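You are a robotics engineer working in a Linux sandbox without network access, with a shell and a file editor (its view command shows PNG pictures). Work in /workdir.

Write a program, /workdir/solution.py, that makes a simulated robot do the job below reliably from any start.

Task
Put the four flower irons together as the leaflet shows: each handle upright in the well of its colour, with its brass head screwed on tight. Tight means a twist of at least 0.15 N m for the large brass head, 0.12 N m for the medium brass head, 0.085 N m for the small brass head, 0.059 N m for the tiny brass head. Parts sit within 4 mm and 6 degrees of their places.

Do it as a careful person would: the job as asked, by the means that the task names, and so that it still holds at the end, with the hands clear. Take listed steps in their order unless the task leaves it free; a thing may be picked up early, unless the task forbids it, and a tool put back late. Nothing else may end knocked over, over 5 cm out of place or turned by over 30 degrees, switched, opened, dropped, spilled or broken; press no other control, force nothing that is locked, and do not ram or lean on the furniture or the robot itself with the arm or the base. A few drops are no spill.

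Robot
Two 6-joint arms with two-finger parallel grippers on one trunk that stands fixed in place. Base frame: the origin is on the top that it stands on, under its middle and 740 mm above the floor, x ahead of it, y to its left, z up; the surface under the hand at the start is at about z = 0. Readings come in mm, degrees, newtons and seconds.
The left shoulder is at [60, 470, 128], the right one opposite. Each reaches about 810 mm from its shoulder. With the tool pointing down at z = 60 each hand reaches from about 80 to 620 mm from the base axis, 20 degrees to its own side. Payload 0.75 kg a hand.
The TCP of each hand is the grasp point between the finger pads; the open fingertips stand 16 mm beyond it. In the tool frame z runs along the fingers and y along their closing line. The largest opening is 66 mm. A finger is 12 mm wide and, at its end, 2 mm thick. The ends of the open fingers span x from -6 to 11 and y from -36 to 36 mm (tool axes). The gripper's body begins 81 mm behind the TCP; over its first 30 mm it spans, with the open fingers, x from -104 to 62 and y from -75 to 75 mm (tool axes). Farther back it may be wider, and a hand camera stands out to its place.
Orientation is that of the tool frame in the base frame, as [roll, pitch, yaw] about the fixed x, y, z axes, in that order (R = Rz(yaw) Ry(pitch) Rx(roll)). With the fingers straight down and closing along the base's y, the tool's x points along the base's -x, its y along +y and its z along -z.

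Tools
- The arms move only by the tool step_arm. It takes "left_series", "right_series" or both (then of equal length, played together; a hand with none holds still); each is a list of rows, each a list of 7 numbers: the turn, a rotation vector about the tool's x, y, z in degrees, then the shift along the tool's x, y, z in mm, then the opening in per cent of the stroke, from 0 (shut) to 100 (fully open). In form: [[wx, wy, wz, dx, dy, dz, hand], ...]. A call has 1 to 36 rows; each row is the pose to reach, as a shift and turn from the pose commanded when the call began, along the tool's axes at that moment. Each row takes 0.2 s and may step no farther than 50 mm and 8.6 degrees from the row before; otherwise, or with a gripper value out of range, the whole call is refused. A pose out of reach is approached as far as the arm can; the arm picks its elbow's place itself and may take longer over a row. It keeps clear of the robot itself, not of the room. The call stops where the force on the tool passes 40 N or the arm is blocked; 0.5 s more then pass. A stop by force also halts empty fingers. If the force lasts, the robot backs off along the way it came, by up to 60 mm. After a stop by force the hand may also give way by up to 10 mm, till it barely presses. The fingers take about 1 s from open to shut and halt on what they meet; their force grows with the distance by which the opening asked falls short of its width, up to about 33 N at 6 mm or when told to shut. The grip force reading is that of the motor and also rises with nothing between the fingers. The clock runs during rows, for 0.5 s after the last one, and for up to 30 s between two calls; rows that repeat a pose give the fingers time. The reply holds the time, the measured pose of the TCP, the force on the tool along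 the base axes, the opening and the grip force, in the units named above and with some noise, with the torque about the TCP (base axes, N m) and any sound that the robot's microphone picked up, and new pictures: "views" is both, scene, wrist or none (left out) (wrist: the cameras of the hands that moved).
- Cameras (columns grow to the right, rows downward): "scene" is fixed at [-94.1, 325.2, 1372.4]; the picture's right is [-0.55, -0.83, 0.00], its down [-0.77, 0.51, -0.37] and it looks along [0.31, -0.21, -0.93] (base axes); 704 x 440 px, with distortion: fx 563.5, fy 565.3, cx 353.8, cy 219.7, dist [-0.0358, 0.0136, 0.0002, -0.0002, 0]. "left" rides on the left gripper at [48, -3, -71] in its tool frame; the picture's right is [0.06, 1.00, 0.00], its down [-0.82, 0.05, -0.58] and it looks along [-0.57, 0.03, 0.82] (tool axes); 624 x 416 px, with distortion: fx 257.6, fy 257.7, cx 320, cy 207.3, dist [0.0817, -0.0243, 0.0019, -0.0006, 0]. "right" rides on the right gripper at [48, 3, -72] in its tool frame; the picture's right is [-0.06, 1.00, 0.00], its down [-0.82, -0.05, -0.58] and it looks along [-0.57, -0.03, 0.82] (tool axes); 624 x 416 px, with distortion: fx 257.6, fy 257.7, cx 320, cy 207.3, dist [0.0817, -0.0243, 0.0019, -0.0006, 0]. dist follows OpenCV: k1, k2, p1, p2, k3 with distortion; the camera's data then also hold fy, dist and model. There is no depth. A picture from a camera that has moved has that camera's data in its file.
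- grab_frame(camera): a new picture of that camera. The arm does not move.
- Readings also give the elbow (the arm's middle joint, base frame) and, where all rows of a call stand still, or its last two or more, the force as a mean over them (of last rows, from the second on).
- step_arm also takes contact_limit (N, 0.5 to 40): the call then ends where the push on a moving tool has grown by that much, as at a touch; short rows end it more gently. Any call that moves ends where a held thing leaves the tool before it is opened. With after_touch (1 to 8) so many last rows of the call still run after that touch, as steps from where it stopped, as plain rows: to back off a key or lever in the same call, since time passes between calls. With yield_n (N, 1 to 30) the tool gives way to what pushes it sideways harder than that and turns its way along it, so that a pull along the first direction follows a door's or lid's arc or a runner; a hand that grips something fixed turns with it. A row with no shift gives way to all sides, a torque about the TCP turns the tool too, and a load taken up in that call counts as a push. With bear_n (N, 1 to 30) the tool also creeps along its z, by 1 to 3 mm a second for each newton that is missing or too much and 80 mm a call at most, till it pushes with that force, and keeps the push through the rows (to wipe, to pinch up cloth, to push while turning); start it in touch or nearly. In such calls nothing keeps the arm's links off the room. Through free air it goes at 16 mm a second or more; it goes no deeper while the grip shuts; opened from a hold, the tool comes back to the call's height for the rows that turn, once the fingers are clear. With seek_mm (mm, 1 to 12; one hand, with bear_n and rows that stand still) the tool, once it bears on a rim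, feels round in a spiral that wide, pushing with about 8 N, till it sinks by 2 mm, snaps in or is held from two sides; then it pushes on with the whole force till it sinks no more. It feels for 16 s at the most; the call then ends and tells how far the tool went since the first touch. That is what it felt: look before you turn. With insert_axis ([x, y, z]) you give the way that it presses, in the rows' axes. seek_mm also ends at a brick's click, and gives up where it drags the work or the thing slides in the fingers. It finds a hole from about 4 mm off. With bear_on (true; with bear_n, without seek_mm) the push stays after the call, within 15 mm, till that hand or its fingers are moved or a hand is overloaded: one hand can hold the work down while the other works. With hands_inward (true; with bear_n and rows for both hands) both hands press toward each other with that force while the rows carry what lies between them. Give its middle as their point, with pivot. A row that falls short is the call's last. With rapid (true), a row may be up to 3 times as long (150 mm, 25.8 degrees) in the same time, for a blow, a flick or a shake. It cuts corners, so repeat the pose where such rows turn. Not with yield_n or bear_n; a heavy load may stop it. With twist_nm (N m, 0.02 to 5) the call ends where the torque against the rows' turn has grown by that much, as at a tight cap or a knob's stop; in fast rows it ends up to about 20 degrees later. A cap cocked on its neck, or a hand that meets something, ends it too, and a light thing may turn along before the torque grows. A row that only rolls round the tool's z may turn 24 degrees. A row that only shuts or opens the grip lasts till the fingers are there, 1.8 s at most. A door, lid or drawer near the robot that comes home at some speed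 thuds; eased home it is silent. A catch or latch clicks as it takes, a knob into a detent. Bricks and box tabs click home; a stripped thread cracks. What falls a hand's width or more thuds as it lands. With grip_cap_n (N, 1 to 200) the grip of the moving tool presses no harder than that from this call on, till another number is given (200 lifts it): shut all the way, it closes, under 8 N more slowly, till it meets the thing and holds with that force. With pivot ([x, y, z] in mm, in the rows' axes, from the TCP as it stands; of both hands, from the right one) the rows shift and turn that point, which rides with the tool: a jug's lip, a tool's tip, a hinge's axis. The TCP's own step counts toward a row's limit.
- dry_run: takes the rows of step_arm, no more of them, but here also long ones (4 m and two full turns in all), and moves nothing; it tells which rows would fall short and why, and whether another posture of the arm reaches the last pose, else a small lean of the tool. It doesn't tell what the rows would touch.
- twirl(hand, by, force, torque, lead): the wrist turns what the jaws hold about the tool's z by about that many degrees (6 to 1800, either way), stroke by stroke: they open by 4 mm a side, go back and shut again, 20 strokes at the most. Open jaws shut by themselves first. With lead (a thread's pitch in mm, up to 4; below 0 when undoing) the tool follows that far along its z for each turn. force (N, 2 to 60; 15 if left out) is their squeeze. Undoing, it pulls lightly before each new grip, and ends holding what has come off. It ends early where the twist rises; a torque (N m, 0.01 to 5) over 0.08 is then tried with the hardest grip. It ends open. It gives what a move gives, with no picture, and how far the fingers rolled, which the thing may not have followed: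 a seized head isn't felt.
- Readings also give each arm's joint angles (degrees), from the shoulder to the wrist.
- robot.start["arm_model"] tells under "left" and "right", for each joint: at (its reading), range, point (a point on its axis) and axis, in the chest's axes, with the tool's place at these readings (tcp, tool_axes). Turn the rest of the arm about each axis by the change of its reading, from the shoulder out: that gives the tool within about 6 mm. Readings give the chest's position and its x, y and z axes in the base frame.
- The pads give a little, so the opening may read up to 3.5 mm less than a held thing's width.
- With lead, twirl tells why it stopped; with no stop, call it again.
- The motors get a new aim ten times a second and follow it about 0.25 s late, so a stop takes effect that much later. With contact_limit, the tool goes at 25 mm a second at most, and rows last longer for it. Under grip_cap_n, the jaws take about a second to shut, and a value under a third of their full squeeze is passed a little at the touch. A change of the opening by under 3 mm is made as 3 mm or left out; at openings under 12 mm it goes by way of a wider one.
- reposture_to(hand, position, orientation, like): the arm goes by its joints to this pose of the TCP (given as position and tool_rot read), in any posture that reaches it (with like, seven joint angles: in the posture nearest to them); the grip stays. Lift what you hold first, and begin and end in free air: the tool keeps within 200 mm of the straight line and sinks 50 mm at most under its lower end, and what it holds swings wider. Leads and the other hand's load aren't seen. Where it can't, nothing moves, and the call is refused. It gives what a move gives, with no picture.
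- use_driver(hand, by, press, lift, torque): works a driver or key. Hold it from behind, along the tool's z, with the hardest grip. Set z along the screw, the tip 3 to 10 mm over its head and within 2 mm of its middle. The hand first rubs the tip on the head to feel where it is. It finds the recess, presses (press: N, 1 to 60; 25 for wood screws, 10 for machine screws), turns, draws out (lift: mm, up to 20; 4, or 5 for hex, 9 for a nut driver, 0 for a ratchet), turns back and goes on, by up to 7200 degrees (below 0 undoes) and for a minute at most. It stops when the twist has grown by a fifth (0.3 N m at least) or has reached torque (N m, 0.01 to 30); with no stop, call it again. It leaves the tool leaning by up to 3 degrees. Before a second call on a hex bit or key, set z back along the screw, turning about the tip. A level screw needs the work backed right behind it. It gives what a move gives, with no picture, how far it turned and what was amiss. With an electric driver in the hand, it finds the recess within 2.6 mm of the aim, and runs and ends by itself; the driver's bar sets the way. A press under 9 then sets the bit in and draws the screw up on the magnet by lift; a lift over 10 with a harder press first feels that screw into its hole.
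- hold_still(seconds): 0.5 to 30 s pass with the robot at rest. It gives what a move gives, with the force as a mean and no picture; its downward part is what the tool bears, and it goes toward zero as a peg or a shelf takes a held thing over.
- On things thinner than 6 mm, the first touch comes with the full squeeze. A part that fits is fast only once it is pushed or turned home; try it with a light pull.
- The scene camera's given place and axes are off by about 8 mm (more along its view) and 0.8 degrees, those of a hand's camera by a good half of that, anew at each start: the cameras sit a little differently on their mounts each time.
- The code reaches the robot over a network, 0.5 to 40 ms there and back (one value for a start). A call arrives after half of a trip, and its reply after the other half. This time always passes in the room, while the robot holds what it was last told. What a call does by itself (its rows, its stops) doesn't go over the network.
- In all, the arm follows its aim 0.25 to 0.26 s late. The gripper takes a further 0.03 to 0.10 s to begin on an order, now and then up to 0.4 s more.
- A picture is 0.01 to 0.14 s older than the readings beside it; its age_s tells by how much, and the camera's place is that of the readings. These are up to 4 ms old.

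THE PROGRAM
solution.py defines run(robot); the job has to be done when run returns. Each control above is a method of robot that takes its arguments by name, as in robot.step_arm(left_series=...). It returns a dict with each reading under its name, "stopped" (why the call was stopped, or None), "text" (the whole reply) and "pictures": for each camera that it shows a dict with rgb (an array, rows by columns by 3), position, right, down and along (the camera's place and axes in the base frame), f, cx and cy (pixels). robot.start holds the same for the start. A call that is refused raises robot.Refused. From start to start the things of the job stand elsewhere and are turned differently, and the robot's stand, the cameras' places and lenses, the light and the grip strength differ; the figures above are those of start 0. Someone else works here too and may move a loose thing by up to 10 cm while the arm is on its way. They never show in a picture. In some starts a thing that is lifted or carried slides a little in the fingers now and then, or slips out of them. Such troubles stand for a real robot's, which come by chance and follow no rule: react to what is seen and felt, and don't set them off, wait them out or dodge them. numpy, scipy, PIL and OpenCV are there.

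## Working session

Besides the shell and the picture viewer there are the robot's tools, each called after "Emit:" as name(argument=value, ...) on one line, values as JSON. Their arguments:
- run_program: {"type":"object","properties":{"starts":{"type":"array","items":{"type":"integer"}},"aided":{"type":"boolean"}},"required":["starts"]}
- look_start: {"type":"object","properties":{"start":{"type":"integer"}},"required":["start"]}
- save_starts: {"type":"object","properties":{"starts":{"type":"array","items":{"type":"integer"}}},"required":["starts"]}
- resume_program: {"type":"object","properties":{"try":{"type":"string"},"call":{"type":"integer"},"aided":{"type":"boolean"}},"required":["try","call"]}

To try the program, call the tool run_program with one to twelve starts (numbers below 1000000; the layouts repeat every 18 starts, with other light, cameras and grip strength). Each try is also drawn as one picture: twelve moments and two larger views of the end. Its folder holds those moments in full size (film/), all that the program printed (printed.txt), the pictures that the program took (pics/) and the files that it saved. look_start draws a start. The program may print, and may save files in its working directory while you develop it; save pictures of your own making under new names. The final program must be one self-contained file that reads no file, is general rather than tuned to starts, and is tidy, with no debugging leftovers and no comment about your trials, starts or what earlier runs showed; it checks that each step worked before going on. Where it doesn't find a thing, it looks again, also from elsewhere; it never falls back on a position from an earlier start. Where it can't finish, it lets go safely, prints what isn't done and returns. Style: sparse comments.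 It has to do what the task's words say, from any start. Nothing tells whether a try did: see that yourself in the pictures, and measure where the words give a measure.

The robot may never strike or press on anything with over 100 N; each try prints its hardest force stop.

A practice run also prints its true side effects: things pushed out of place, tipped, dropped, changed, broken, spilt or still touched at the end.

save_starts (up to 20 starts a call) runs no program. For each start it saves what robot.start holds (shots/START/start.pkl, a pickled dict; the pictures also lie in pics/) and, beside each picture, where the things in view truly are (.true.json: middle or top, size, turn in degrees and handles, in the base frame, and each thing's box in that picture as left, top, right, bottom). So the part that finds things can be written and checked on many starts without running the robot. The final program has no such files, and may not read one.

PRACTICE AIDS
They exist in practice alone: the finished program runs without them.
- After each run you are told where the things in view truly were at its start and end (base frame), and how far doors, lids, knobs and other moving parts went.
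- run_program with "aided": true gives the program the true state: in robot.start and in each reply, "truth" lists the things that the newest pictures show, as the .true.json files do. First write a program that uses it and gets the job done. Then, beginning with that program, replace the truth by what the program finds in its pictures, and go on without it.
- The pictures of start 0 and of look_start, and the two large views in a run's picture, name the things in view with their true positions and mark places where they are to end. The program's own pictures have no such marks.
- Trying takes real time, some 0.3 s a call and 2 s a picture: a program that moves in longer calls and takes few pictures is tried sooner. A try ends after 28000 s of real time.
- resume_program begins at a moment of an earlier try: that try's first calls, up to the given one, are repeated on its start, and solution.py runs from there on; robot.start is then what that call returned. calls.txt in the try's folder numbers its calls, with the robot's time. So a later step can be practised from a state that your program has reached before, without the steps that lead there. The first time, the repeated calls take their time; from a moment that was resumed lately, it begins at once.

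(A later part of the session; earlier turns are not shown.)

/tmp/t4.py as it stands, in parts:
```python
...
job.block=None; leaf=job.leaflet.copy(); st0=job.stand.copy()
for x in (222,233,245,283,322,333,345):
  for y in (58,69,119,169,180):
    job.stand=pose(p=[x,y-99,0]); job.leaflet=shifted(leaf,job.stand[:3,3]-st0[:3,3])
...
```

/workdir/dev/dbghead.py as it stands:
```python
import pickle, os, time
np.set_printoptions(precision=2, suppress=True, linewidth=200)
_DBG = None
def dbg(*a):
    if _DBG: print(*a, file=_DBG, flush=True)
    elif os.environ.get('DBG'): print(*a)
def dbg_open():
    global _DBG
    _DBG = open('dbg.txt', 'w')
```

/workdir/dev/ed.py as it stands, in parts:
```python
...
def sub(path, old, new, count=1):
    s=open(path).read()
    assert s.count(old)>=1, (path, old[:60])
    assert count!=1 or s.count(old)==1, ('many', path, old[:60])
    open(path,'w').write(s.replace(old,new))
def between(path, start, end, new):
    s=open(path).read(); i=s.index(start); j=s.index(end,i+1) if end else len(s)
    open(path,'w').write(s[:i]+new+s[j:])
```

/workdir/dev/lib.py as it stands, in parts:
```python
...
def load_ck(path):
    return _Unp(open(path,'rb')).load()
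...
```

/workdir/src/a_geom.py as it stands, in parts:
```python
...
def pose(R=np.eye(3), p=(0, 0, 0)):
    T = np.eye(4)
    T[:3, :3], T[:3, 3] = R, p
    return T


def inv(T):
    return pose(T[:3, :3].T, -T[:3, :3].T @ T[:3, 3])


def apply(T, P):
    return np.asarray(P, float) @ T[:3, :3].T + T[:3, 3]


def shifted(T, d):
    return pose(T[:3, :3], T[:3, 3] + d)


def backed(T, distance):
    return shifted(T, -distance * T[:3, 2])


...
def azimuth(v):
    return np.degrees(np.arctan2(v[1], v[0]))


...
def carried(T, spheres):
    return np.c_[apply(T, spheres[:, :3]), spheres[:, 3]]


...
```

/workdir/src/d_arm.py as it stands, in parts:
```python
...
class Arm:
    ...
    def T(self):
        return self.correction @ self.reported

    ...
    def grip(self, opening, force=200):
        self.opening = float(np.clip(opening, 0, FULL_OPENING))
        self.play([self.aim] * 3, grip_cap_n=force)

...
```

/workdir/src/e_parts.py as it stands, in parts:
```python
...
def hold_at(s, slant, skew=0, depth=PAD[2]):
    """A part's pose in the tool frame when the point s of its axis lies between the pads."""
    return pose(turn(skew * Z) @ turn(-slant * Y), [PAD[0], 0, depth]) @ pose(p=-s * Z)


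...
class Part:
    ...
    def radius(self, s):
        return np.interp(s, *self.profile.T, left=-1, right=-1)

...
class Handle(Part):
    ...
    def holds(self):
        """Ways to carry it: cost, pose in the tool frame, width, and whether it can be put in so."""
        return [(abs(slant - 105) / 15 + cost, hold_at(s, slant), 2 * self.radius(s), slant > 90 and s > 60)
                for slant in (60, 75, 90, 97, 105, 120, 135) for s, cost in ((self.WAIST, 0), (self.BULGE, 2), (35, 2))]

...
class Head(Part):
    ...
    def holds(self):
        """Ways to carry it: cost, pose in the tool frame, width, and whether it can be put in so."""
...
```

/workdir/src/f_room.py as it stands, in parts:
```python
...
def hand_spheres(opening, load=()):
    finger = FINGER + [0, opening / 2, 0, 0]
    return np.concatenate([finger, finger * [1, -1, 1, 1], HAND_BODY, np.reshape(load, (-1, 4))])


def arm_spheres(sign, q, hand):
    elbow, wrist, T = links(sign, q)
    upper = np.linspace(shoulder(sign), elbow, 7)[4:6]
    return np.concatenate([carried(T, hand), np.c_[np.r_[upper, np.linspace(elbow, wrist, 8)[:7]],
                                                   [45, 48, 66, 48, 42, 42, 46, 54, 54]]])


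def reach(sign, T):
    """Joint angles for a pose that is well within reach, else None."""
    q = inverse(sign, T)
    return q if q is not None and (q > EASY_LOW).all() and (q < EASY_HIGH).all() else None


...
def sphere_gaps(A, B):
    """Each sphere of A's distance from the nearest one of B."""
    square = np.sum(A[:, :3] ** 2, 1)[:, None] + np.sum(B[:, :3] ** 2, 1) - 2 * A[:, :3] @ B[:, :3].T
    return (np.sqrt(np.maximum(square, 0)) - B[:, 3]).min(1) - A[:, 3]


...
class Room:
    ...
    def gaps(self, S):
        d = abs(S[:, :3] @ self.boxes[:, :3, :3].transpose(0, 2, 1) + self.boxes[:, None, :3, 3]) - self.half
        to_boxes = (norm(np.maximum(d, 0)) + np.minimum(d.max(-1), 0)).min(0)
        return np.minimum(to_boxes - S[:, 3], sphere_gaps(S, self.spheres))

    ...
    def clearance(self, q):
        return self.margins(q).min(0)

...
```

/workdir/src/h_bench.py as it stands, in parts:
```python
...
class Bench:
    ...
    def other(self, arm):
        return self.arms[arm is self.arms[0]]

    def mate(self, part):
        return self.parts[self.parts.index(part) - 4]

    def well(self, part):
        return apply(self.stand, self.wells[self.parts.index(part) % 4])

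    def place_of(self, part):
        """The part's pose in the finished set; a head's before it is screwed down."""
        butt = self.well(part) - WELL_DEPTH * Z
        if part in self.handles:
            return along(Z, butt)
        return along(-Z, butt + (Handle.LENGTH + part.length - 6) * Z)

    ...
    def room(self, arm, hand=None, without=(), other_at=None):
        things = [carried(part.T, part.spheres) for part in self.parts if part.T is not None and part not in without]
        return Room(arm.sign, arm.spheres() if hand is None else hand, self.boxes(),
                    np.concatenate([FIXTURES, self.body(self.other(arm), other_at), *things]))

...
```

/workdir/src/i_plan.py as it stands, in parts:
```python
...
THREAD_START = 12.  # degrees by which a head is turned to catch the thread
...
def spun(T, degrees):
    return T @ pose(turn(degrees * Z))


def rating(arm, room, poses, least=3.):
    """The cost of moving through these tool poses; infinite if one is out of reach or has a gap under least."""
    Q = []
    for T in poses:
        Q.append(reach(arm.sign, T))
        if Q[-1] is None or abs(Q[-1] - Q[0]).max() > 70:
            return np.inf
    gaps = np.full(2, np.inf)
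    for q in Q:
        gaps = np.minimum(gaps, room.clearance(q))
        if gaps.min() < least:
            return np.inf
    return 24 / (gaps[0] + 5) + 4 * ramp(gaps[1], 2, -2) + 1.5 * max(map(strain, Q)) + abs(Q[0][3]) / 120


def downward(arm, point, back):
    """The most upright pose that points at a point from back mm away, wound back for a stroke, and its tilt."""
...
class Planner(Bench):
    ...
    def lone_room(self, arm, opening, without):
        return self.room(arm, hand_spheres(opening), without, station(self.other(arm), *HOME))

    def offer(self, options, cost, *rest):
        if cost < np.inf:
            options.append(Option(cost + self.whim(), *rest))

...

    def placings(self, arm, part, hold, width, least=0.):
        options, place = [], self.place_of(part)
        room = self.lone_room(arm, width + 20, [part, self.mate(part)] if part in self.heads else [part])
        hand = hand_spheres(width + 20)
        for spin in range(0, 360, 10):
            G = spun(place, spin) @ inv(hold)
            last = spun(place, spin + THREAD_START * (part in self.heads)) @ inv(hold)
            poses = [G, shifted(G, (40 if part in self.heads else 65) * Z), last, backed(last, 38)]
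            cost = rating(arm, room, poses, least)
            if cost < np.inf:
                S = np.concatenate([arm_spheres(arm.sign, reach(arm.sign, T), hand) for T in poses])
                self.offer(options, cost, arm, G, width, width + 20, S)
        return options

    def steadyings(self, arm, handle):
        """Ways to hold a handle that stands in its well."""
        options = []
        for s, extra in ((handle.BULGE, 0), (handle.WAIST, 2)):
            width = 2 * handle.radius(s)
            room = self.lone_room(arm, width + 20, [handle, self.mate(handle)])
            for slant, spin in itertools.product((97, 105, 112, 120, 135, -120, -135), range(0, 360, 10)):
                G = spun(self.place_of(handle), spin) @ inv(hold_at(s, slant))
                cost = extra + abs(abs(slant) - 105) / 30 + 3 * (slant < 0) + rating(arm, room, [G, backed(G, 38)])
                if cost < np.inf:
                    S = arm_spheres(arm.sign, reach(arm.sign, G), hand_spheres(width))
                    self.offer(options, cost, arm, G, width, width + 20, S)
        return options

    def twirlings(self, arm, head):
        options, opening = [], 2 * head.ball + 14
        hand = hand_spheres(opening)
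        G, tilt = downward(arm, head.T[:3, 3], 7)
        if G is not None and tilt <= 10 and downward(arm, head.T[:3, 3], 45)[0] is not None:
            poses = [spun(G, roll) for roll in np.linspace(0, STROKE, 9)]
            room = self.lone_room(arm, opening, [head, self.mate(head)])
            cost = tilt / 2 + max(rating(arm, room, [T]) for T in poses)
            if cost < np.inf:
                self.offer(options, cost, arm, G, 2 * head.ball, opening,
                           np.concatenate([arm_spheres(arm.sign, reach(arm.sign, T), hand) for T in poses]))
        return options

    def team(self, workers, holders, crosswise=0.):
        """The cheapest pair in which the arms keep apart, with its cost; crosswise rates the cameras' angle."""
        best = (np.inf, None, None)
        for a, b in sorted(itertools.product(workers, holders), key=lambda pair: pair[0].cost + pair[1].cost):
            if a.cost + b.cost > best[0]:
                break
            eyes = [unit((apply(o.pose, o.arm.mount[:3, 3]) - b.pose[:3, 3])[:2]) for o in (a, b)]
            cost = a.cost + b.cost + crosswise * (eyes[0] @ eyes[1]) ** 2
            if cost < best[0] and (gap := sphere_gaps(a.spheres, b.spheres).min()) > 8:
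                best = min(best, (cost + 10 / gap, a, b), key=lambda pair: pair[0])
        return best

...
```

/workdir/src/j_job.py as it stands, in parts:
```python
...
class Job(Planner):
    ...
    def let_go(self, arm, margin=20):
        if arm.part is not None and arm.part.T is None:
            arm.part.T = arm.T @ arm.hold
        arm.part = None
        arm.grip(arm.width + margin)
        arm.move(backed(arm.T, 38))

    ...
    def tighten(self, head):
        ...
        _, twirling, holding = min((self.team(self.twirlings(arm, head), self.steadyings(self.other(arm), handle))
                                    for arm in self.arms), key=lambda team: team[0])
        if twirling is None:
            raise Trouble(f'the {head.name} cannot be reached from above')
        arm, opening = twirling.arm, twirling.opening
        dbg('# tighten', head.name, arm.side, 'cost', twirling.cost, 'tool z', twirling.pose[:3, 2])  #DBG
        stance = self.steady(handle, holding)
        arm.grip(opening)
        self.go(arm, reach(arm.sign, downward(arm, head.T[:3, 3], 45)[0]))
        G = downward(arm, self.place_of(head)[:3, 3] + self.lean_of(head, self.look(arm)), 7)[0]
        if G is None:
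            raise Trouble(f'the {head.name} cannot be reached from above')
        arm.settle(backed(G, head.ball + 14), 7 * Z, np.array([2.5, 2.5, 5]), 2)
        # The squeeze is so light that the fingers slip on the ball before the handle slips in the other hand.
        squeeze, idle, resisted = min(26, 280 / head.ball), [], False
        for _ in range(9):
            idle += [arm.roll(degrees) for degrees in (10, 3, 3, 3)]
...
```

```bash
cd /workdir; export OMP_NUM_THREADS=1; cat > /tmp/t5.py <<'E'
exec(open('dev/lib.py').read())
import time,sys
np.set_printoptions(precision=1,suppress=True)
job,n,truth=load_ck('runs/042_start2005/ck_step_775.pkl')
job.block=None; leaf=job.leaflet.copy(); st0=job.stand.copy()
arm=job.arms[1]; other=job.arms[0]
for x,y,k in ((222,69,3),(228,69,3),(233,69,3),(222,119,3),(233,119,3),(222,58,2),(233,58,2),(233,69,2)):
    job.stand=pose(p=[x,y-99,0]); job.leaflet=shifted(leaf,job.stand[:3,3]-st0[:3,3])
    for p in job.parts: p.T=None
    for h in job.handles[:k+1]:
        head=job.mate(h); h.T=job.place_of(h); head.T=job.place_of(head)
    handle=h
    tw=job.twirlings(arm,head)[0]
    print('==',x,y,k)
    for s in (handle.BULGE,handle.WAIST):
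      for margin in (20,12):
        width=2*handle.radius(s); room=job.lone_room(other,width+margin,[handle,head])
        row=[]
        for slant in list(range(93,140,4))+[-k for k in range(97,140,4)]:
            best={}
            for spin in range(0,360,3):
                G=spun(job.place_of(handle),spin)@inv(hold_at(s,slant))
                c=rating(other,room,[G,backed(G,38)],0)
                if c<np.inf:
                    q=reach(other.sign,G)
                    S=arm_spheres(other.sign,q,hand_spheres(width))
                    g=sphere_gaps(tw.spheres,S).min()
                    if g>0: best.setdefault(G[0,2]>0,[]).append((c,azimuth(G[:3,2]),g,min(room.clearance(reach(other.sign,T))[0] for T in (G,backed(G,38)))))
            for b in best.values(): row.append('[%d x%d az%d c%.1f g%.0f cl%.0f]'%(slant,len(b),min(b)[1],min(b)[0],min(b)[2],min(b)[3]))
        print(s,margin,*row)
E
time python3 /tmp/t5.py
cat > /tmp/t6.py <<'E'
exec(open('dev/lib.py').read())
np.set_printoptions(precision=1,suppress=True)
for d in sorted(glob.glob('runs/04[012]_start*')):
    f=sorted(glob.glob(d+'/ck_step_*.pkl'))[0]
    job,n,truth=load_ck(f)
    print(d[5:],apply(job.stand,[0,99,0])[:2],'%.1f'%azimuth(job.stand[:3,0]),job.arms[0].offsets,job.arms[1].offsets)
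E
python3 /tmp/t6.py
```

```text
== 222 69 3
98.0 20 [-125 x4 az-18 c2.6 g3 cl6]
98.0 12 [93 x1 az-144 c6.2 g46 cl0] [97 x2 az-147 c5.3 g36 cl3] [101 x1 az-147 c5.2 g26 cl2] [105 x2 az-147 c4.9 g16 cl3] [109 x1 az-147 c4.6 g5 cl3] [-101 x2 az-147 c5.1 g42 cl3] [-105 x2 az-147 c5.0 g36 cl2] [-109 x2 az-147 c4.7 g29 cl3] [-113 x1 az-147 c5.2 g23 cl2] [-117 x1 az-147 c6.1 g16 cl1] [-125 x4 az-18 c2.6 g3 cl6]
74.0 20 [105 x1 az-147 c6.6 g28 cl0] [-125 x1 az-18 c5.1 g12 cl0] [-129 x6 az-15 c2.4 g5 cl7]
74.0 12 [93 x1 az-144 c6.5 g59 cl1] [97 x1 az-144 c5.6 g50 cl1] [101 x1 az-144 c5.7 g39 cl1] [105 x2 az-147 c4.7 g28 cl4] [109 x2 az-147 c4.9 g17 cl3] [113 x2 az-147 c5.0 g7 cl2] [-113 x2 az-147 c4.9 g33 cl2] [-117 x2 az-147 c4.7 g26 cl2] [-121 x2 az-147 c4.5 g19 cl3] [-125 x2 az-147 c4.8 g12 cl3] [-125 x1 az-18 c5.1 g12 cl0] [-129 x1 az-144 c5.6 g5 cl0] [-129 x6 az-15 c2.2 g5 cl9]
== 228 69 3
98.0 20 [-121 x1 az-20 c5.0 g10 cl0] [-125 x8 az-15 c2.1 g3 cl10]
98.0 12 [93 x1 az-144 c6.4 g46 cl0] [97 x1 az-144 c6.1 g36 cl0] [105 x2 az-147 c5.2 g16 cl3] [-101 x1 az-144 c6.4 g42 cl0] [-105 x2 az-147 c5.3 g36 cl2] [-109 x2 az-147 c5.2 g29 cl3] [-121 x1 az-20 c5.0 g10 cl0] [-125 x10 az-18 c2.0 g3 cl11]
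74.0 20 [-125 x3 az-18 c2.8 g12 cl5] [-129 x8 az-11 c2.2 g5 cl9]
74.0 12 [97 x1 az-144 c5.8 g50 cl1] [101 x1 az-144 c5.8 g39 cl1] [105 x1 az-144 c5.4 g29 cl1] [109 x2 az-147 c5.1 g17 cl3] [113 x2 az-147 c5.2 g7 cl2] [-113 x2 az-147 c5.2 g33 cl2] [-117 x2 az-147 c5.2 g26 cl2] [-121 x1 az-144 c4.8 g19 cl1] [-121 x1 az-36 c4.9 g19 cl1] [-125 x1 az-144 c5.1 g12 cl1] [-125 x4 az-18 c2.8 g12 cl5] [-129 x1 az-144 c5.9 g5 cl0] [-129 x10 az-15 c1.9 g5 cl11]
== 233 69 3
98.0 20 [-117 x2 az-27 c4.9 g16 cl1] [-121 x6 az-20 c3.0 g10 cl5] [-125 x8 az-15 c1.9 g3 cl11]
98.0 12 [93 x1 az-144 c6.5 g46 cl0] [97 x1 az-144 c6.3 g36 cl0] [105 x1 az-144 c6.1 g16 cl0] [-101 x1 az-144 c6.5 g42 cl0] [-105 x1 az-144 c6.3 g36 cl0] [-109 x1 az-144 c5.8 g30 cl0] [-117 x3 az-33 c4.9 g16 cl1] [-121 x7 az-20 c3.0 g10 cl5] [-125 x10 az-15 c1.8 g3 cl14]
74.0 20 [-121 x3 az-27 c4.4 g19 cl1] [-125 x10 az-15 c2.5 g12 cl7] [-129 x9 az-9 c2.1 g5 cl11]
74.0 12 [97 x1 az-144 c5.9 g50 cl1] [101 x1 az-144 c6.0 g39 cl1] [105 x1 az-144 c5.5 g29 cl1] [109 x1 az-144 c5.7 g18 cl1] [113 x1 az-144 c5.6 g7 cl1] [113 x1 az-36 c4.9 g6 cl1] [-113 x1 az-144 c5.6 g33 cl1] [-117 x1 az-144 c5.6 g26 cl1] [-117 x2 az-36 c4.9 g26 cl1] [-121 x1 az-144 c4.9 g19 cl1] [-121 x5 az-33 c3.8 g19 cl2] [-125 x1 az-144 c5.4 g12 cl1] [-125 x12 az-18 c2.2 g12 cl9] [-129 x1 az-144 c6.2 g5 cl0] [-129 x11 az-11 c1.9 g5 cl13]
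== 222 119 3
98.0 20 [97 x2 az-150 c5.0 g37 cl1] [101 x3 az-156 c4.1 g26 cl6] [105 x3 az-156 c3.8 g16 cl6] [109 x3 az-156 c3.5 g6 cl6] [-101 x3 az-153 c4.3 g42 cl3] [-105 x3 az-156 c3.9 g36 cl5] [-109 x3 az-156 c3.6 g29 cl6] [-113 x3 az-156 c3.4 g23 cl6] [-117 x3 az-156 c3.4 g16 cl6] [-121 x3 az-156 c3.7 g9 cl5] [-125 x2 az-156 c3.9 g2 cl4]
98.0 12 [93 x2 az-147 c4.2 g47 cl3] [97 x4 az-150 c3.6 g37 cl5] [101 x4 az-153 c3.3 g27 cl7] [105 x5 az-153 c3.1 g16 cl7] [105 x1 az-36 c5.5 g16 cl0] [109 x4 az-153 c2.9 g6 cl7] [-101 x5 az-153 c3.3 g42 cl7] [-105 x5 az-153 c3.1 g36 cl7] [-109 x5 az-153 c3.0 g29 cl7] [-113 x4 az-153 c2.8 g23 cl7] [-117 x4 az-153 c2.7 g16 cl7] [-121 x4 az-153 c2.8 g9 cl6] [-125 x4 az-153 c2.8 g2 cl6]
74.0 20 [97 x1 az-147 c5.0 g49 cl1] [101 x3 az-149 c4.0 g39 cl3] [105 x4 az-153 c3.6 g28 cl5] [109 x3 az-156 c3.6 g17 cl6] [113 x2 az-156 c3.8 g6 cl5] [-113 x3 az-156 c3.7 g33 cl5] [-117 x2 az-156 c3.9 g26 cl4] [-121 x3 az-156 c3.9 g19 cl3] [-125 x3 az-156 c3.8 g12 cl3] [-129 x3 az-153 c3.5 g5 cl3] [-129 x5 az0 c3.1 g5 cl4]
74.0 12 [93 x1 az-144 c5.4 g59 cl1] [97 x2 az-147 c4.3 g49 cl2] [101 x4 az-149 c3.4 g39 cl6] [105 x5 az-153 c3.0 g28 cl9] [109 x5 az-153 c3.0 g17 cl7] [113 x5 az-156 c3.1 g6 cl8] [113 x1 az-36 c4.9 g6 cl1] [-113 x5 az-153 c3.1 g33 cl6] [-117 x5 az-156 c3.1 g26 cl7] [-121 x5 az-153 c3.0 g19 cl6] [-125 x5 az-150 c2.8 g12 cl6] [-129 x5 az-150 c2.9 g5 cl5] [-129 x6 az0 c3.1 g5 cl4]
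== 233 119 3
98.0 20 [97 x2 az-150 c5.2 g37 cl1] [101 x2 az-153 c4.4 g27 cl3] [105 x3 az-153 c4.2 g16 cl3] [109 x3 az-153 c4.0 g6 cl3] [-101 x2 az-153 c4.6 g42 cl3] [-105 x3 az-153 c4.3 g36 cl3] [-109 x3 az-153 c4.1 g29 cl3] [-113 x3 az-153 c3.8 g23 cl4] [-117 x2 az-153 c3.8 g16 cl3] [-121 x2 az-153 c4.1 g9 cl2] [-125 x1 az-153 c4.4 g2 cl2] [-125 x6 az0 c2.3 g2 cl8]
98.0 12 [93 x2 az-147 c4.4 g47 cl3] [97 x4 az-150 c3.7 g37 cl5] [101 x3 az-153 c3.5 g27 cl7] [105 x5 az-153 c3.3 g16 cl7] [105 x2 az-32 c5.0 g16 cl1] [109 x4 az-153 c3.1 g6 cl7] [109 x1 az-33 c3.8 g6 cl3] [-101 x4 az-150 c3.6 g42 cl5] [-105 x5 az-153 c3.4 g36 cl7] [-105 x1 az-36 c5.6 g36 cl0] [-109 x5 az-153 c3.2 g29 cl7] [-109 x2 az-36 c5.2 g29 cl0] [-113 x4 az-153 c3.0 g23 cl7] [-113 x1 az-33 c4.2 g23 cl2] [-117 x3 az-153 c2.9 g16 cl7] [-117 x1 az-33 c5.4 g16 cl0] [-121 x3 az-153 c3.0 g9 cl6] [-121 x1 az-33 c5.3 g9 cl0] [-125 x3 az-153 c3.1 g2 cl6] [-125 x7 az0 c2.3 g2 cl8]
74.0 20 [97 x1 az-147 c5.1 g49 cl1] [101 x3 az-149 c4.2 g39 cl3] [105 x3 az-153 c3.8 g28 cl5] [109 x3 az-156 c4.0 g17 cl6] [113 x2 az-156 c4.1 g6 cl5] [-113 x3 az-156 c4.1 g33 cl5] [-117 x2 az-156 c4.3 g26 cl4] [-121 x3 az-153 c4.5 g19 cl2] [-125 x2 az-150 c3.9 g12 cl2] [-125 x5 az-2 c3.9 g12 cl2] [-129 x1 az-150 c4.6 g5 cl1] [-129 x5 az0 c1.8 g5 cl13]
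74.0 12 [93 x1 az-144 c5.5 g59 cl1] [97 x2 az-147 c4.5 g49 cl2] [101 x4 az-149 c3.6 g39 cl6] [105 x4 az-153 c3.3 g28 cl9] [109 x5 az-153 c3.3 g17 cl7] [109 x1 az-36 c5.0 g17 cl1] [113 x5 az-153 c3.3 g6 cl6] [113 x2 az-32 c4.1 g6 cl2] [-113 x5 az-153 c3.3 g33 cl6] [-113 x1 az-36 c4.9 g33 cl1] [-117 x5 az-153 c3.3 g26 cl6] [-117 x1 az-36 c5.0 g26 cl1] [-121 x5 az-150 c3.2 g19 cl4] [-121 x2 az-36 c4.4 g19 cl1] [-125 x4 az-147 c3.4 g12 cl3] [-125 x7 az-2 c3.9 g12 cl2] [-129 x3 az-147 c3.7 g5 cl2] [-129 x7 az0 c1.8 g5 cl13]
== 222 58 2
98.0 20 [97 x2 az-150 c5.0 g36 cl1] [101 x3 az-156 c3.9 g26 cl6] [105 x3 az-156 c3.6 g15 cl6] [109 x3 az-156 c3.4 g4 cl6] [-101 x3 az-153 c4.2 g41 cl3] [-105 x3 az-156 c3.7 g34 cl5] [-109 x3 az-156 c3.4 g28 cl6] [-113 x3 az-156 c3.2 g21 cl6] [-117 x3 az-156 c3.2 g14 cl6] [-121 x3 az-156 c3.4 g7 cl5] [-125 x2 az-156 c3.6 g0 cl4] [-125 x1 az0 c5.3 g0 cl0]
98.0 12 [93 x2 az-147 c4.2 g47 cl3] [97 x4 az-150 c3.5 g36 cl5] [101 x4 az-153 c3.2 g26 cl7] [105 x5 az-153 c3.0 g15 cl7] [105 x1 az-36 c5.5 g15 cl0] [109 x4 az-156 c2.8 g4 cl10] [109 x1 az-33 c5.2 g5 cl0] [-101 x5 az-153 c3.2 g41 cl7] [-105 x5 az-153 c3.0 g35 cl7] [-109 x5 az-156 c2.9 g28 cl9] [-113 x4 az-156 c2.7 g21 cl10] [-117 x4 az-156 c2.6 g14 cl9] [-121 x4 az-156 c2.7 g7 cl8] [-125 x4 az-153 c2.7 g1 cl6] [-125 x1 az0 c5.3 g0 cl0]
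74.0 20 [97 x1 az-147 c4.9 g48 cl1] [101 x3 az-149 c4.0 g38 cl3] [105 x4 az-153 c3.5 g27 cl5] [109 x4 az-156 c3.4 g17 cl6] [113 x3 az-156 c3.6 g6 cl5] [-113 x4 az-156 c3.6 g33 cl5] [-117 x3 az-156 c3.8 g25 cl4] [-121 x4 az-156 c3.8 g18 cl3] [-125 x4 az-156 c3.6 g11 cl3] [-129 x4 az-156 c3.2 g5 cl4] [-129 x5 az0 c3.0 g4 cl5]
74.0 12 [93 x1 az-144 c5.4 g58 cl1] [97 x2 az-147 c4.3 g48 cl2] [101 x4 az-149 c3.3 g38 cl6] [105 x5 az-153 c2.9 g27 cl9] [109 x6 az-153 c2.9 g17 cl7] [109 x1 az-36 c5.0 g17 cl1] [113 x6 az-156 c2.9 g6 cl8] [113 x2 az-36 c5.0 g6 cl1] [-113 x6 az-156 c2.9 g33 cl9] [-117 x6 az-156 c2.9 g25 cl7] [-121 x6 az-156 c2.8 g18 cl7] [-121 x1 az-36 c5.1 g18 cl0] [-125 x6 az-153 c2.7 g12 cl6] [-125 x1 az-36 c5.4 g11 cl0] [-129 x6 az-153 c2.4 g5 cl7] [-129 x6 az0 c3.0 g4 cl5]
== 233 58 2
98.0 20 [97 x2 az-150 c5.1 g36 cl1] [101 x3 az-153 c4.3 g26 cl3] [105 x3 az-156 c3.9 g15 cl6] [109 x3 az-156 c3.7 g5 cl6] [-101 x3 az-153 c4.4 g41 cl3] [-105 x3 az-156 c4.1 g35 cl5] [-109 x3 az-156 c3.8 g28 cl6] [-113 x3 az-156 c3.7 g21 cl6] [-117 x3 az-153 c3.7 g15 cl3] [-121 x3 az-153 c3.9 g8 cl2] [-121 x1 az12 c5.9 g7 cl1] [-125 x2 az-153 c4.2 g1 cl2] [-125 x6 az0 c2.2 g0 cl9]
98.0 12 [93 x2 az-147 c4.3 g47 cl3] [97 x4 az-150 c3.6 g36 cl5] [101 x4 az-153 c3.4 g26 cl7] [105 x5 az-153 c3.2 g15 cl7] [105 x2 az-32 c4.0 g15 cl3] [109 x4 az-153 c3.0 g5 cl7] [109 x1 az-33 c3.8 g5 cl3] [-101 x5 az-153 c3.5 g41 cl7] [-101 x1 az-36 c5.7 g41 cl0] [-105 x5 az-153 c3.2 g35 cl7] [-105 x1 az-36 c5.6 g35 cl0] [-109 x5 az-153 c3.1 g28 cl7] [-109 x2 az-33 c4.6 g28 cl1] [-113 x4 az-153 c2.9 g21 cl7] [-113 x1 az-33 c4.2 g21 cl2] [-117 x4 az-153 c2.8 g15 cl7] [-117 x1 az-33 c4.9 g15 cl1] [-121 x4 az-153 c2.8 g8 cl6] [-121 x2 az-33 c5.3 g8 cl0] [-125 x4 az-153 c2.9 g1 cl6] [-125 x7 az0 c2.2 g0 cl9]
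74.0 20 [97 x1 az-147 c5.0 g48 cl1] [101 x3 az-149 c4.1 g38 cl3] [105 x4 az-153 c3.7 g27 cl5] [109 x3 az-156 c3.8 g17 cl6] [113 x2 az-156 c3.9 g6 cl5] [-113 x3 az-156 c3.9 g33 cl5] [-117 x2 az-156 c4.0 g25 cl4] [-121 x3 az-156 c4.1 g18 cl3] [-125 x3 az-153 c3.9 g12 cl2] [-125 x6 az12 c3.8 g11 cl5] [-129 x3 az-153 c3.3 g5 cl4] [-129 x6 az2 c1.8 g5 cl12]
74.0 12 [93 x1 az-144 c5.5 g58 cl1] [97 x2 az-147 c4.4 g48 cl2] [101 x4 az-149 c3.5 g38 cl6] [105 x5 az-153 c3.1 g27 cl9] [109 x5 az-153 c3.1 g17 cl7] [109 x2 az-36 c5.0 g17 cl1] [113 x5 az-153 c3.2 g6 cl6] [113 x2 az-32 c4.1 g6 cl2] [-113 x5 az-153 c3.2 g33 cl6] [-113 x1 az-36 c4.9 g33 cl1] [-117 x5 az-153 c3.2 g26 cl6] [-117 x2 az-36 c5.0 g25 cl1] [-121 x5 az-153 c3.0 g19 cl6] [-121 x2 az-33 c3.9 g19 cl2] [-125 x5 az-150 c2.8 g11 cl6] [-125 x8 az12 c3.8 g11 cl5] [-129 x5 az-153 c2.5 g5 cl7] [-129 x8 az2 c1.8 g5 cl12]
== 233 69 2
98.0 20 [97 x2 az-150 c4.9 g36 cl1] [101 x3 az-156 c3.8 g26 cl6] [105 x4 az-156 c3.5 g15 cl6] [105 x1 az-30 c5.4 g15 cl0] [109 x4 az-156 c3.3 g4 cl6] [109 x1 az-30 c4.7 g4 cl1] [-101 x3 az-153 c4.1 g41 cl3] [-105 x4 az-156 c3.7 g34 cl5] [-109 x4 az-156 c3.4 g28 cl6] [-113 x4 az-156 c3.2 g21 cl6] [-117 x4 az-156 c3.1 g14 cl6] [-121 x4 az-156 c3.3 g7 cl5] [-121 x1 az15 c4.9 g7 cl3] [-125 x3 az-156 c3.4 g0 cl4] [-125 x6 az2 c2.2 g0 cl9]
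98.0 12 [93 x2 az-147 c4.2 g47 cl3] [97 x4 az-150 c3.5 g36 cl5] [97 x1 az-36 c5.4 g36 cl0] [101 x4 az-153 c3.1 g26 cl7] [101 x1 az-32 c4.9 g26 cl1] [105 x6 az-153 c3.0 g15 cl7] [105 x3 az-32 c4.0 g15 cl3] [109 x5 az-156 c2.8 g4 cl10] [109 x2 az-30 c3.4 g4 cl4] [-101 x5 az-153 c3.2 g41 cl7] [-101 x1 az-36 c5.7 g41 cl0] [-105 x6 az-153 c3.0 g35 cl7] [-105 x2 az-33 c4.7 g35 cl1] [-109 x6 az-156 c2.8 g28 cl9] [-109 x2 az-33 c4.0 g28 cl3] [-113 x5 az-156 c2.6 g21 cl10] [-113 x1 az-33 c4.3 g21 cl2] [-117 x5 az-156 c2.5 g14 cl9] [-117 x1 az-33 c4.9 g15 cl1] [-121 x5 az-156 c2.6 g7 cl8] [-121 x2 az15 c4.9 g7 cl3] [-125 x5 az-156 c2.6 g0 cl8] [-125 x8 az2 c2.2 g0 cl9]
74.0 20 [97 x1 az-147 c4.9 g48 cl1] [101 x3 az-149 c3.9 g38 cl3] [105 x4 az-153 c3.4 g27 cl5] [109 x4 az-156 c3.4 g17 cl6] [113 x3 az-159 c3.5 g6 cl7] [-113 x4 az-156 c3.5 g33 cl5] [-117 x3 az-159 c3.6 g25 cl6] [-121 x4 az-159 c3.7 g18 cl5] [-125 x4 az-156 c3.6 g11 cl3] [-125 x5 az15 c3.3 g11 cl6] [-129 x4 az-156 c3.1 g5 cl4] [-129 x7 az6 c1.8 g5 cl13]
74.0 12 [93 x1 az-144 c5.3 g58 cl1] [97 x2 az-147 c4.3 g48 cl2] [101 x4 az-149 c3.3 g38 cl6] [101 x1 az-36 c5.3 g38 cl1] [105 x5 az-153 c2.9 g27 cl9] [105 x1 az-36 c4.6 g27 cl1] [109 x6 az-156 c2.9 g17 cl10] [109 x2 az-33 c4.0 g17 cl3] [113 x6 az-156 c2.9 g6 cl8] [113 x3 az-30 c3.4 g6 cl4] [-113 x6 az-156 c2.9 g33 cl9] [-113 x1 az-36 c4.9 g33 cl1] [-117 x6 az-156 c2.9 g25 cl7] [-117 x2 az-33 c3.9 g26 cl2] [-121 x6 az-156 c2.8 g18 cl7] [-121 x2 az-33 c3.6 g19 cl3] [-125 x6 az-156 c2.6 g11 cl7] [-125 x7 az15 c3.3 g11 cl6] [-129 x6 az-156 c2.4 g5 cl8] [-129 x9 az6 c1.8 g5 cl13]
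040_start1008 [339.1 118.8] -0.1 [-1.3 -0.1  0.2  2.8 -1.2 -0.4] [-0.9 -0.1 -0.3  1.9 -0.8 -0. ]
040_start1009 [332.4 120.9] -0.1 [ 0.4  0.2  0.1 -1.7  0.4 -2.9] [ 0.2  0.2 -0.7  0.2  0.8 -4.4]
040_start1010 [288.8  68.7] 0.3 [ 0.1 -0.4 -0.2  0.1 -1.5  4.2] [ 0.3  0.4 -0.6 -0.4 -1.8 -0.5]
040_start1011 [286.   70.9] 0.3 [ 0.3  0.3 -0.2 -1.4 -0.7 -2. ] [ 1.8  0.6 -0.4 -3.2 -2.8 -1.4]
040_start1012 [326.6 120. ] 0.2 [ 0.5  0.4 -0.5 -1.5  2.1  4.3] [ 1.3  0.1  0.1 -2.3  0.3 -1.4]
040_start1013 [286.   69.4] 0.1 [-1.6 -0.3  0.5  3.   0.1 -1.2] [-1.  -0.4 -0.2  2.8 -0.3 -3.1]
040_start1014 [273.6 167.7] 0.4 [-0.8  0.5 -0.3  1.6  3.6 -1.5] [ 0.7 -0.1  0.5 -1.4  1.  -0.7]
040_start1015 [241.4  68.3] 0.1 [-1.  -0.3  0.1  2.3 -1.7 -2.4] [ 0.1 -0.1 -0.1 -0.4 -2.2  2. ]
040_start1016 [282.6  68.9] -0.2 [-0.3  0.  -0.   1.2  0.2  1.1] [-0.5 -0.4  0.2  1.   0.5 -2.2]
041_start1017 [286.  168.6] -0.7 [-0.3 -0.5  0.2  1.2 -0.5 -1.9] [-2.2 -0.3 -0.1  4.3  2.7  2.6]
041_start1018 [336.8 120.2] 0.2 [-1.4 -0.3 -0.2  2.8  0.5 -5.6] [-0.2 -0.5  0.1  1.  -1.1  1.9]
041_start1019 [336.3 121. ] 0.0 [-0.2  0.1  0.3 -0.2 -0.9  3.3] [-0.1 -0.1  0.   0.8 -1.5 -0.1]
041_start1020 [335.7 121.3] -0.1 [ 2.2  0.5 -0.4 -5.9 -1.1  0.9] [-0.7 -0.1 -0.   2.1 -0.8 -2.6]
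041_start1021 [334.8  67.2] -0.3 [ 0.7 -0.1 -0.2 -0.6 -1.6  0.2] [ 0.3 -0.3  0.4 -1.5 -0.6 -2.2]
041_start1022 [284.8  67.7] -1.0 [ 0.1  0.1  0.5  0.5 -1.6 -0.3] [-1.9 -0.2 -0.3  2.9  2.7 -1.6]
041_start1023 [228.6 170.7] 0.5 [ 0.3  0.4 -0.6 -1.9  2.6 -4.2] [ 0.6 -0.1 -0.3  0.2 -0.6  1.8]
041_start1024 [283.1  67.6] 0.0 [-1.3  0.3 -0.2  3.4  0.8 -0.6] [ 0.1  0.4  0.  -0.9  0.  -1.1]
041_start1025 [328.3 120.7] 0.3 [ 0.4  0.3 -0.  -1.7  1.1  1.9] [ 1.4  0.3  0.  -2.3 -0.9  1.9]
042_start1009 [332.3 120.9] -0.1 [ 0.5  0.2  0.1 -1.7  0.3 -2.9] [ 0.3  0.1 -0.6  0.2  0.8 -4.4]
042_start1017 [285.9 168.6] -0.7 [-0.3 -0.5  0.3  1.2 -0.5 -1.8] [-2.2 -0.3 -0.1  4.3  2.7  2.6]
042_start2001 [285.4  70. ] 0.3 [ 0.4  0.2 -0.2 -1.5 -0.6 -1.3] [ 1.7  0.5 -0.3 -3.2 -2.8 -2.1]
042_start2002 [327.2 120.2] 0.4 [ 0.4  0.5 -0.5 -1.5  2.1  3.4] [ 1.2  0.2 -0.1 -2.3  0.3 -1.4]
042_start2003 [286.1  70.1] 0.1 [-1.6 -0.3  0.6  3.   0.  -0.8] [-1.  -0.4 -0.2  2.9 -0.3 -3.1]
042_start2004 [272.9 168.3] 0.4 [-0.8  0.4 -0.3  1.6  3.6 -1.4] [ 0.7 -0.1  0.5 -1.5  1.1 -0.4]
042_start2005 [240.3  68.2] 0.1 [-1.  -0.3  0.   2.3 -1.7 -2.1] [ 0.2 -0.1 -0.1 -0.4 -2.2  2. ]
042_start2006 [283.4  68.6] -0.2 [-0.3  0.  -0.1  1.1  0.1  1.4] [-0.5 -0.4  0.2  0.9  0.6 -2. ]
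real	0m38.871s
user	0m37.100s
sys	0m1.750s
```

```bash
cd /workdir; export OMP_NUM_THREADS=1; cp -r src /tmp/src_042; cat > /tmp/e1.py <<'E'
import sys; sys.path.insert(0,'dev')
from ed import *
P='src/i_plan.py'
sub(P,'''def rating(''','''def refinements(options, enough):
    """Ever closer searches until there are enough options: the fingers' play, the step in degrees, the cost."""
    for search in ((20, 10, 0), (20, 3, 0.5), (12, 3, 1.5)):
        if len(options) < enough:
            yield search


def rating(''')
between(P,'    def placings(','    def twirlings(','''    def placings(self, arm, part, hold, width, least=0.):
        options, place = [], self.place_of(part)
        for play, step, extra in refinements(options, 2):
            room = self.lone_room(arm, width + play, [part, self.mate(part)] if part in self.heads else [part])
            for spin in range(0, 360, step):
                G = spun(place, spin) @ inv(hold)
                last = spun(place, spin + THREAD_START * (part in self.heads)) @ inv(hold)
                poses = [G, shifted(G, (40 if part in self.heads else 65) * Z), last, backed(last, 38)]
                cost = extra + rating(arm, room, poses, least)
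                if cost < np.inf:
                    S = np.concatenate([arm_spheres(arm.sign, reach(arm.sign, T), room.hand) for T in poses])
                    self.offer(options, cost, arm, G, width, width + play, S)
        return options

    def steadyings(self, arm, handle):
        """Ways to hold a handle that stands in its well."""
        options, slants = [], (97, 105, 112, 120, 127, 135, -105, -113, -120, -126, -135)
        for play, step, extra in refinements(options, 60):
            for s, low in ((handle.BULGE, 0), (handle.WAIST, 2)):
                width = 2 * handle.radius(s)
                room = self.lone_room(arm, width + play, [handle, self.mate(handle)])
                for slant, spin in itertools.product(slants, range(0, 360, step)):
                    G = spun(self.place_of(handle), spin) @ inv(hold_at(s, slant))
                    cost = rating(arm, room, [G, backed(G, 38)], 3 - self.restless)
                    if cost < np.inf:
                        S = arm_spheres(arm.sign, reach(arm.sign, G), hand_spheres(width))
                        cost += extra + low + abs(abs(slant) - 105) / 30 + 3 * (slant < 0)
                        self.offer(options, cost, arm, G, width, width + play, S)
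        return options

''')
sub(P,'''        options, opening = [], 2 * head.ball + 14
        hand = hand_spheres(opening)
        G, tilt = downward(arm, head.T[:3, 3], 7)
        if G is not None and tilt <= 10 and downward(arm, head.T[:3, 3], 45)[0] is not None:''','''        options, opening, ball = [], 2 * head.ball + 14, self.place_of(head)[:3, 3]
        G, tilt = downward(arm, ball, 7)
        if G is not None and tilt <= 10 and downward(arm, ball, 45)[0] is not None:''')
sub(P,'''arm_spheres(arm.sign, reach(arm.sign, T), hand) for T in poses]))
        return options

    def team''','''arm_spheres(arm.sign, reach(arm.sign, T), room.hand) for T in poses]))
        return options

    def team''')
sub(P,'''.min()) > 8:
                best = min(best, (cost + 10 / gap, a, b),''','''.min()) > 8 - 4 * self.restless:
                best = min(best, (cost + 10 / max(gap, 2), a, b),''')
J='src/j_job.py'
sub(J,'''        if arm.part is not None and arm.part.T is None:
            arm.part.T = arm.T @ arm.hold
        arm.part = None
        arm.grip(arm.width + margin)
''','''        """Opens the fingers, less far where other things are near, and draws the hand back."""
        iron = [] if arm.part is None else [arm.part, self.mate(arm.part)]
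        cramped = self.room(arm, without=iron).gaps(carried(arm.T, hand_spheres(arm.width + margin))).min() < 1
        if arm.part is not None and arm.part.T is None:
            arm.part.T = arm.T @ arm.hold
        arm.part = None
        arm.grip(arm.width + (13 if cramped else margin))
''')
sub(J,'''downward(arm, head.T[:3, 3], 45)[0]))''','''downward(arm, self.place_of(head)[:3, 3], 45)[0]))''')
E
python3 /tmp/e1.py; cat dev/ed.py; grep -n "def placings" -A3 src/i_plan.py; grep -n 'def twirlings' -B3 -A16 src/i_plan.py; sed -i 's/for x in (222,233,245,283,322,333,345)/for x in (222,228,233,245,345)/; s/for y in (58,69,119,169,180)/for y in (58,69,119,180)/' /tmp/t4.py; time python3 /tmp/t4.py
```

```text
import re
def sub(path, old, new, count=1):
    s=open(path).read()
    assert s.count(old)>=1, (path, old[:60])
    assert count!=1 or s.count(old)==1, ('many', path, old[:60])
    open(path,'w').write(s.replace(old,new))
def between(path, start, end, new):
    s=open(path).read(); i=s.index(start); j=s.index(end,i+1) if end else len(s)
    open(path,'w').write(s[:i]+new+s[j:])
77:    def placings(self, arm, part, hold, width, least=0.):
78-        options, place = [], self.place_of(part)
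79-        for play, step, extra in refinements(options, 2):
80-            room = self.lone_room(arm, width + play, [part, self.mate(part)] if part in self.heads else [part])
104-                        self.offer(options, cost, arm, G, width, width + play, S)
105-        return options
106-
107:    def twirlings(self, arm, head):
108-        options, opening, ball = [], 2 * head.ball + 14, self.place_of(head)[:3, 3]
109-        G, tilt = downward(arm, ball, 7)
110-        if G is not None and tilt <= 10 and downward(arm, ball, 45)[0] is not None:
111-            poses = [spun(G, roll) for roll in np.linspace(0, STROKE, 9)]
112-            room = self.lone_room(arm, opening, [head, self.mate(head)])
113-            cost = tilt / 2 + max(rating(arm, room, [T]) for T in poses)
114-            if cost < np.inf:
115-                self.offer(options, cost, arm, G, 2 * head.ball, opening,
116-                           np.concatenate([arm_spheres(arm.sign, reach(arm.sign, T), room.hand) for T in poses]))
117-        return options
118-
119-    def team(self, workers, holders, crosswise=0.):
120-        """The cheapest pair in which the arms keep apart, with its cost; crosswise rates the cameras' angle."""
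121-        best = (np.inf, None, None)
122-        for a, b in sorted(itertools.product(workers, holders), key=lambda pair: pair[0].cost + pair[1].cost):
123-            if a.cost + b.cost > best[0]:
[448. -30.   0.] [ 324.6 -324.4    0. ]
222 58 8,8  3.1/ 44  8.1/ 47 | 8,8  4.2/ 47  5.7/ 47 | 7,8  inf/-99  6.5/ 35 | 3,8  inf/-99 11.8/ 11
222 69 8,8  3.3/ 44  inf/-99 | 8,8  3.7/ 47  5.2/ 47 | 7,8  8.9/ 51  6.1/ 35 | 4,8  inf/-99  9.2/ 36
222 119 8,8  3.4/ 44  inf/-99 | 8,8  3.8/ 47  9.0/ 47 | 8,8  4.4/ 48  4.8/ 48 | 7,8  inf/-99  6.7/ 36
222 180 8,8  4.5/ 44  inf/-99 | 8,8  4.2/ 47  inf/-99 | 8,8  3.9/ 48  7.8/ 48 | 8,8  4.0/ 50  5.0/ 49
228 58 8,8  3.9/ 44  8.4/ 47 | 8,8  3.9/ 47  5.3/ 47 | 7,8  inf/-99  7.1/ 35 | 3,8  inf/-99 10.2/ 21
228 69 8,8  3.4/ 44  inf/-99 | 8,8  4.3/ 47  4.9/ 47 | 7,8  9.8/ 51  6.3/ 35 | 3,8  inf/-99 11.6/ 11
228 119 8,8  3.8/ 44  inf/-99 | 8,8  3.9/ 47  9.9/ 47 | 8,8  4.1/ 48  4.7/ 48 | 7,8  inf/-99  6.7/ 36
228 180 8,8  4.0/ 44  inf/-99 | 8,8  4.2/ 47  inf/-99 | 8,8  3.8/ 48  8.0/ 48 | 8,8  3.9/ 50  5.4/ 49
233 58 8,8  3.5/ 44  8.9/ 47 | 8,8  4.2/ 48  4.8/ 47 | 7,8  inf/-99  7.5/ 35 | 3,8  inf/-99 10.0/ 12
233 69 8,8  3.4/ 44  inf/-99 | 8,8  3.9/ 47  4.9/ 47 | 7,8  9.6/ 52  6.5/ 35 | 3,8  inf/-99 10.2/ 11
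233 119 8,8  3.8/ 44  inf/-99 | 8,8  4.6/ 47  9.7/ 47 | 8,8  3.7/ 49  5.2/ 48 | 7,8  inf/-99  7.5/ 36
233 180 8,8  4.7/ 44  inf/-99 | 8,8  3.9/ 47  inf/-99 | 8,8  3.5/ 48  8.4/ 48 | 8,8  3.6/ 49  5.3/ 49
245 58 8,8  3.5/ 44  9.2/ 47 | 8,8  4.4/ 47  5.2/ 47 | 7,8  inf/-99  7.6/ 35 | 3,8  inf/-99  8.4/ 21
245 69 8,8  3.6/ 44  inf/-99 | 8,8  4.3/ 47  5.0/ 47 | 7,8  inf/-99  6.8/ 35 | 3,8  inf/-99  8.5/ 23
245 119 8,8  3.5/ 44  inf/-99 | 8,8  4.3/ 47  9.5/ 47 | 8,8  4.4/ 48  5.7/ 48 | 7,8  inf/-99  7.6/ 36
245 180 8,7  4.2/ 44  inf/-99 | 8,8  4.4/ 47  inf/-99 | 8,8  3.6/ 48  8.8/ 48 | 8,8  3.7/ 50  6.4/ 49
345 58 8,8  3.5/ 44  inf/-99 | 8,8  9.8/ 50  7.6/ 47 | 8,8  inf/-99  3.9/ 48 | 6,8  inf/-99  5.3/ 50
345 69 8,8  3.4/ 44  inf/-99 | 8,8  8.2/ 49  9.2/ 46 | 8,8  inf/-99  4.3/ 48 | 6,8  inf/-99  4.5/ 50
345 119 8,8  3.5/ 45  inf/-99 | 8,8  4.6/ 47  inf/-99 | 8,8  9.5/ 52  6.3/ 48 | 8,8  inf/-99  4.4/ 49
345 180 8,8  3.9/ 44  inf/-99 | 8,8  4.3/ 47  inf/-99 | 8,8  4.0/ 48  inf/-99 | 8,8  9.4/ 54  5.5/ 49
real	3m23.179s
user	3m7.963s
sys	0m11.908s
```

```bash
cd /workdir; export OMP_NUM_THREADS=1; cat > /tmp/t7.py <<'E'
exec(open('dev/lib.py').read())
import time,sys
np.set_printoptions(precision=1,suppress=True)
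job,n,truth=load_ck('runs/042_start2005/ck_step_775.pkl')
job.block=None; leaf=job.leaflet.copy(); st0=job.stand.copy()
for x,y in eval(sys.argv[1]):
    job.stand=pose(p=[x,y-99,0]); job.leaflet=shifted(leaf,job.stand[:3,3]-st0[:3,3])
    for p in job.parts: p.T=None
    row=[]; t=time.time()
    for h in job.handles:
        head=job.mate(h); h.T=job.place_of(h)
        out=[]
        for arm in job.arms:
            st=job.steadyings(job.other(arm),h)
            cs=[job.team(job.placings(arm,head,hold,w,3),st,3)[0] for c,hold,w,fits in head.holds() if fits]
            out.append('%d/%d %4.1f'%(np.isfinite(cs).sum(),len(cs),min(cs)))
        head.T=job.place_of(head)
        row.append(' '.join(out))
    print(x,y,' | '.join(row),'%.0fs'%(time.time()-t),flush=True)
E
(python3 /tmp/t7.py '[(222,69),(233,69),(233,119),(225,175)]' > /tmp/o1 &  python3 /tmp/t7.py '[(283,69),(283,169),(343,69),(343,175)]' > /tmp/o2; wait); cat /tmp/o1 /tmp/o2
```

```text
222 69 6/6  3.3 5/6  2.9 | 6/7  3.8 7/7  4.2 | 5/7  3.5 7/7  4.9 | 3/7  4.8 7/7  8.0 17s
233 69 6/6  2.7 5/6  2.6 | 6/7  3.4 7/7  4.2 | 4/7  3.6 7/7  6.2 | 3/7  5.0 7/7  8.4 16s
233 119 6/6  3.0 4/6  3.4 | 7/7  3.5 6/7  3.4 | 6/7  3.2 7/7  4.2 | 5/7  3.2 7/7  6.1 13s
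225 175 6/6  3.6 3/6  3.5 | 7/7  3.6 5/7  4.4 | 7/7  3.3 7/7  3.6 | 6/7  3.1 7/7  4.2 12s
283 69 6/6  3.0 5/6  3.0 | 7/7  3.2 7/7  4.1 | 6/7  3.1 6/7  4.7 | 5/7  4.0 7/7  4.2 11s
283 169 6/6  2.9 4/6  3.6 | 7/7  3.6 4/7  3.9 | 7/7  3.5 6/7  3.9 | 7/7  3.1 7/7  3.9 9s
343 69 6/6  2.4 4/6  3.0 | 6/7  3.7 6/7  3.4 | 5/7  4.7 6/7  3.3 | 5/7  4.4 7/7  3.7 10s
343 175 6/6  2.8 4/6  3.4 | 7/7  3.5 5/7  3.6 | 7/7  2.9 6/7  3.7 | 6/7  3.1 7/7  3.2 9s
```

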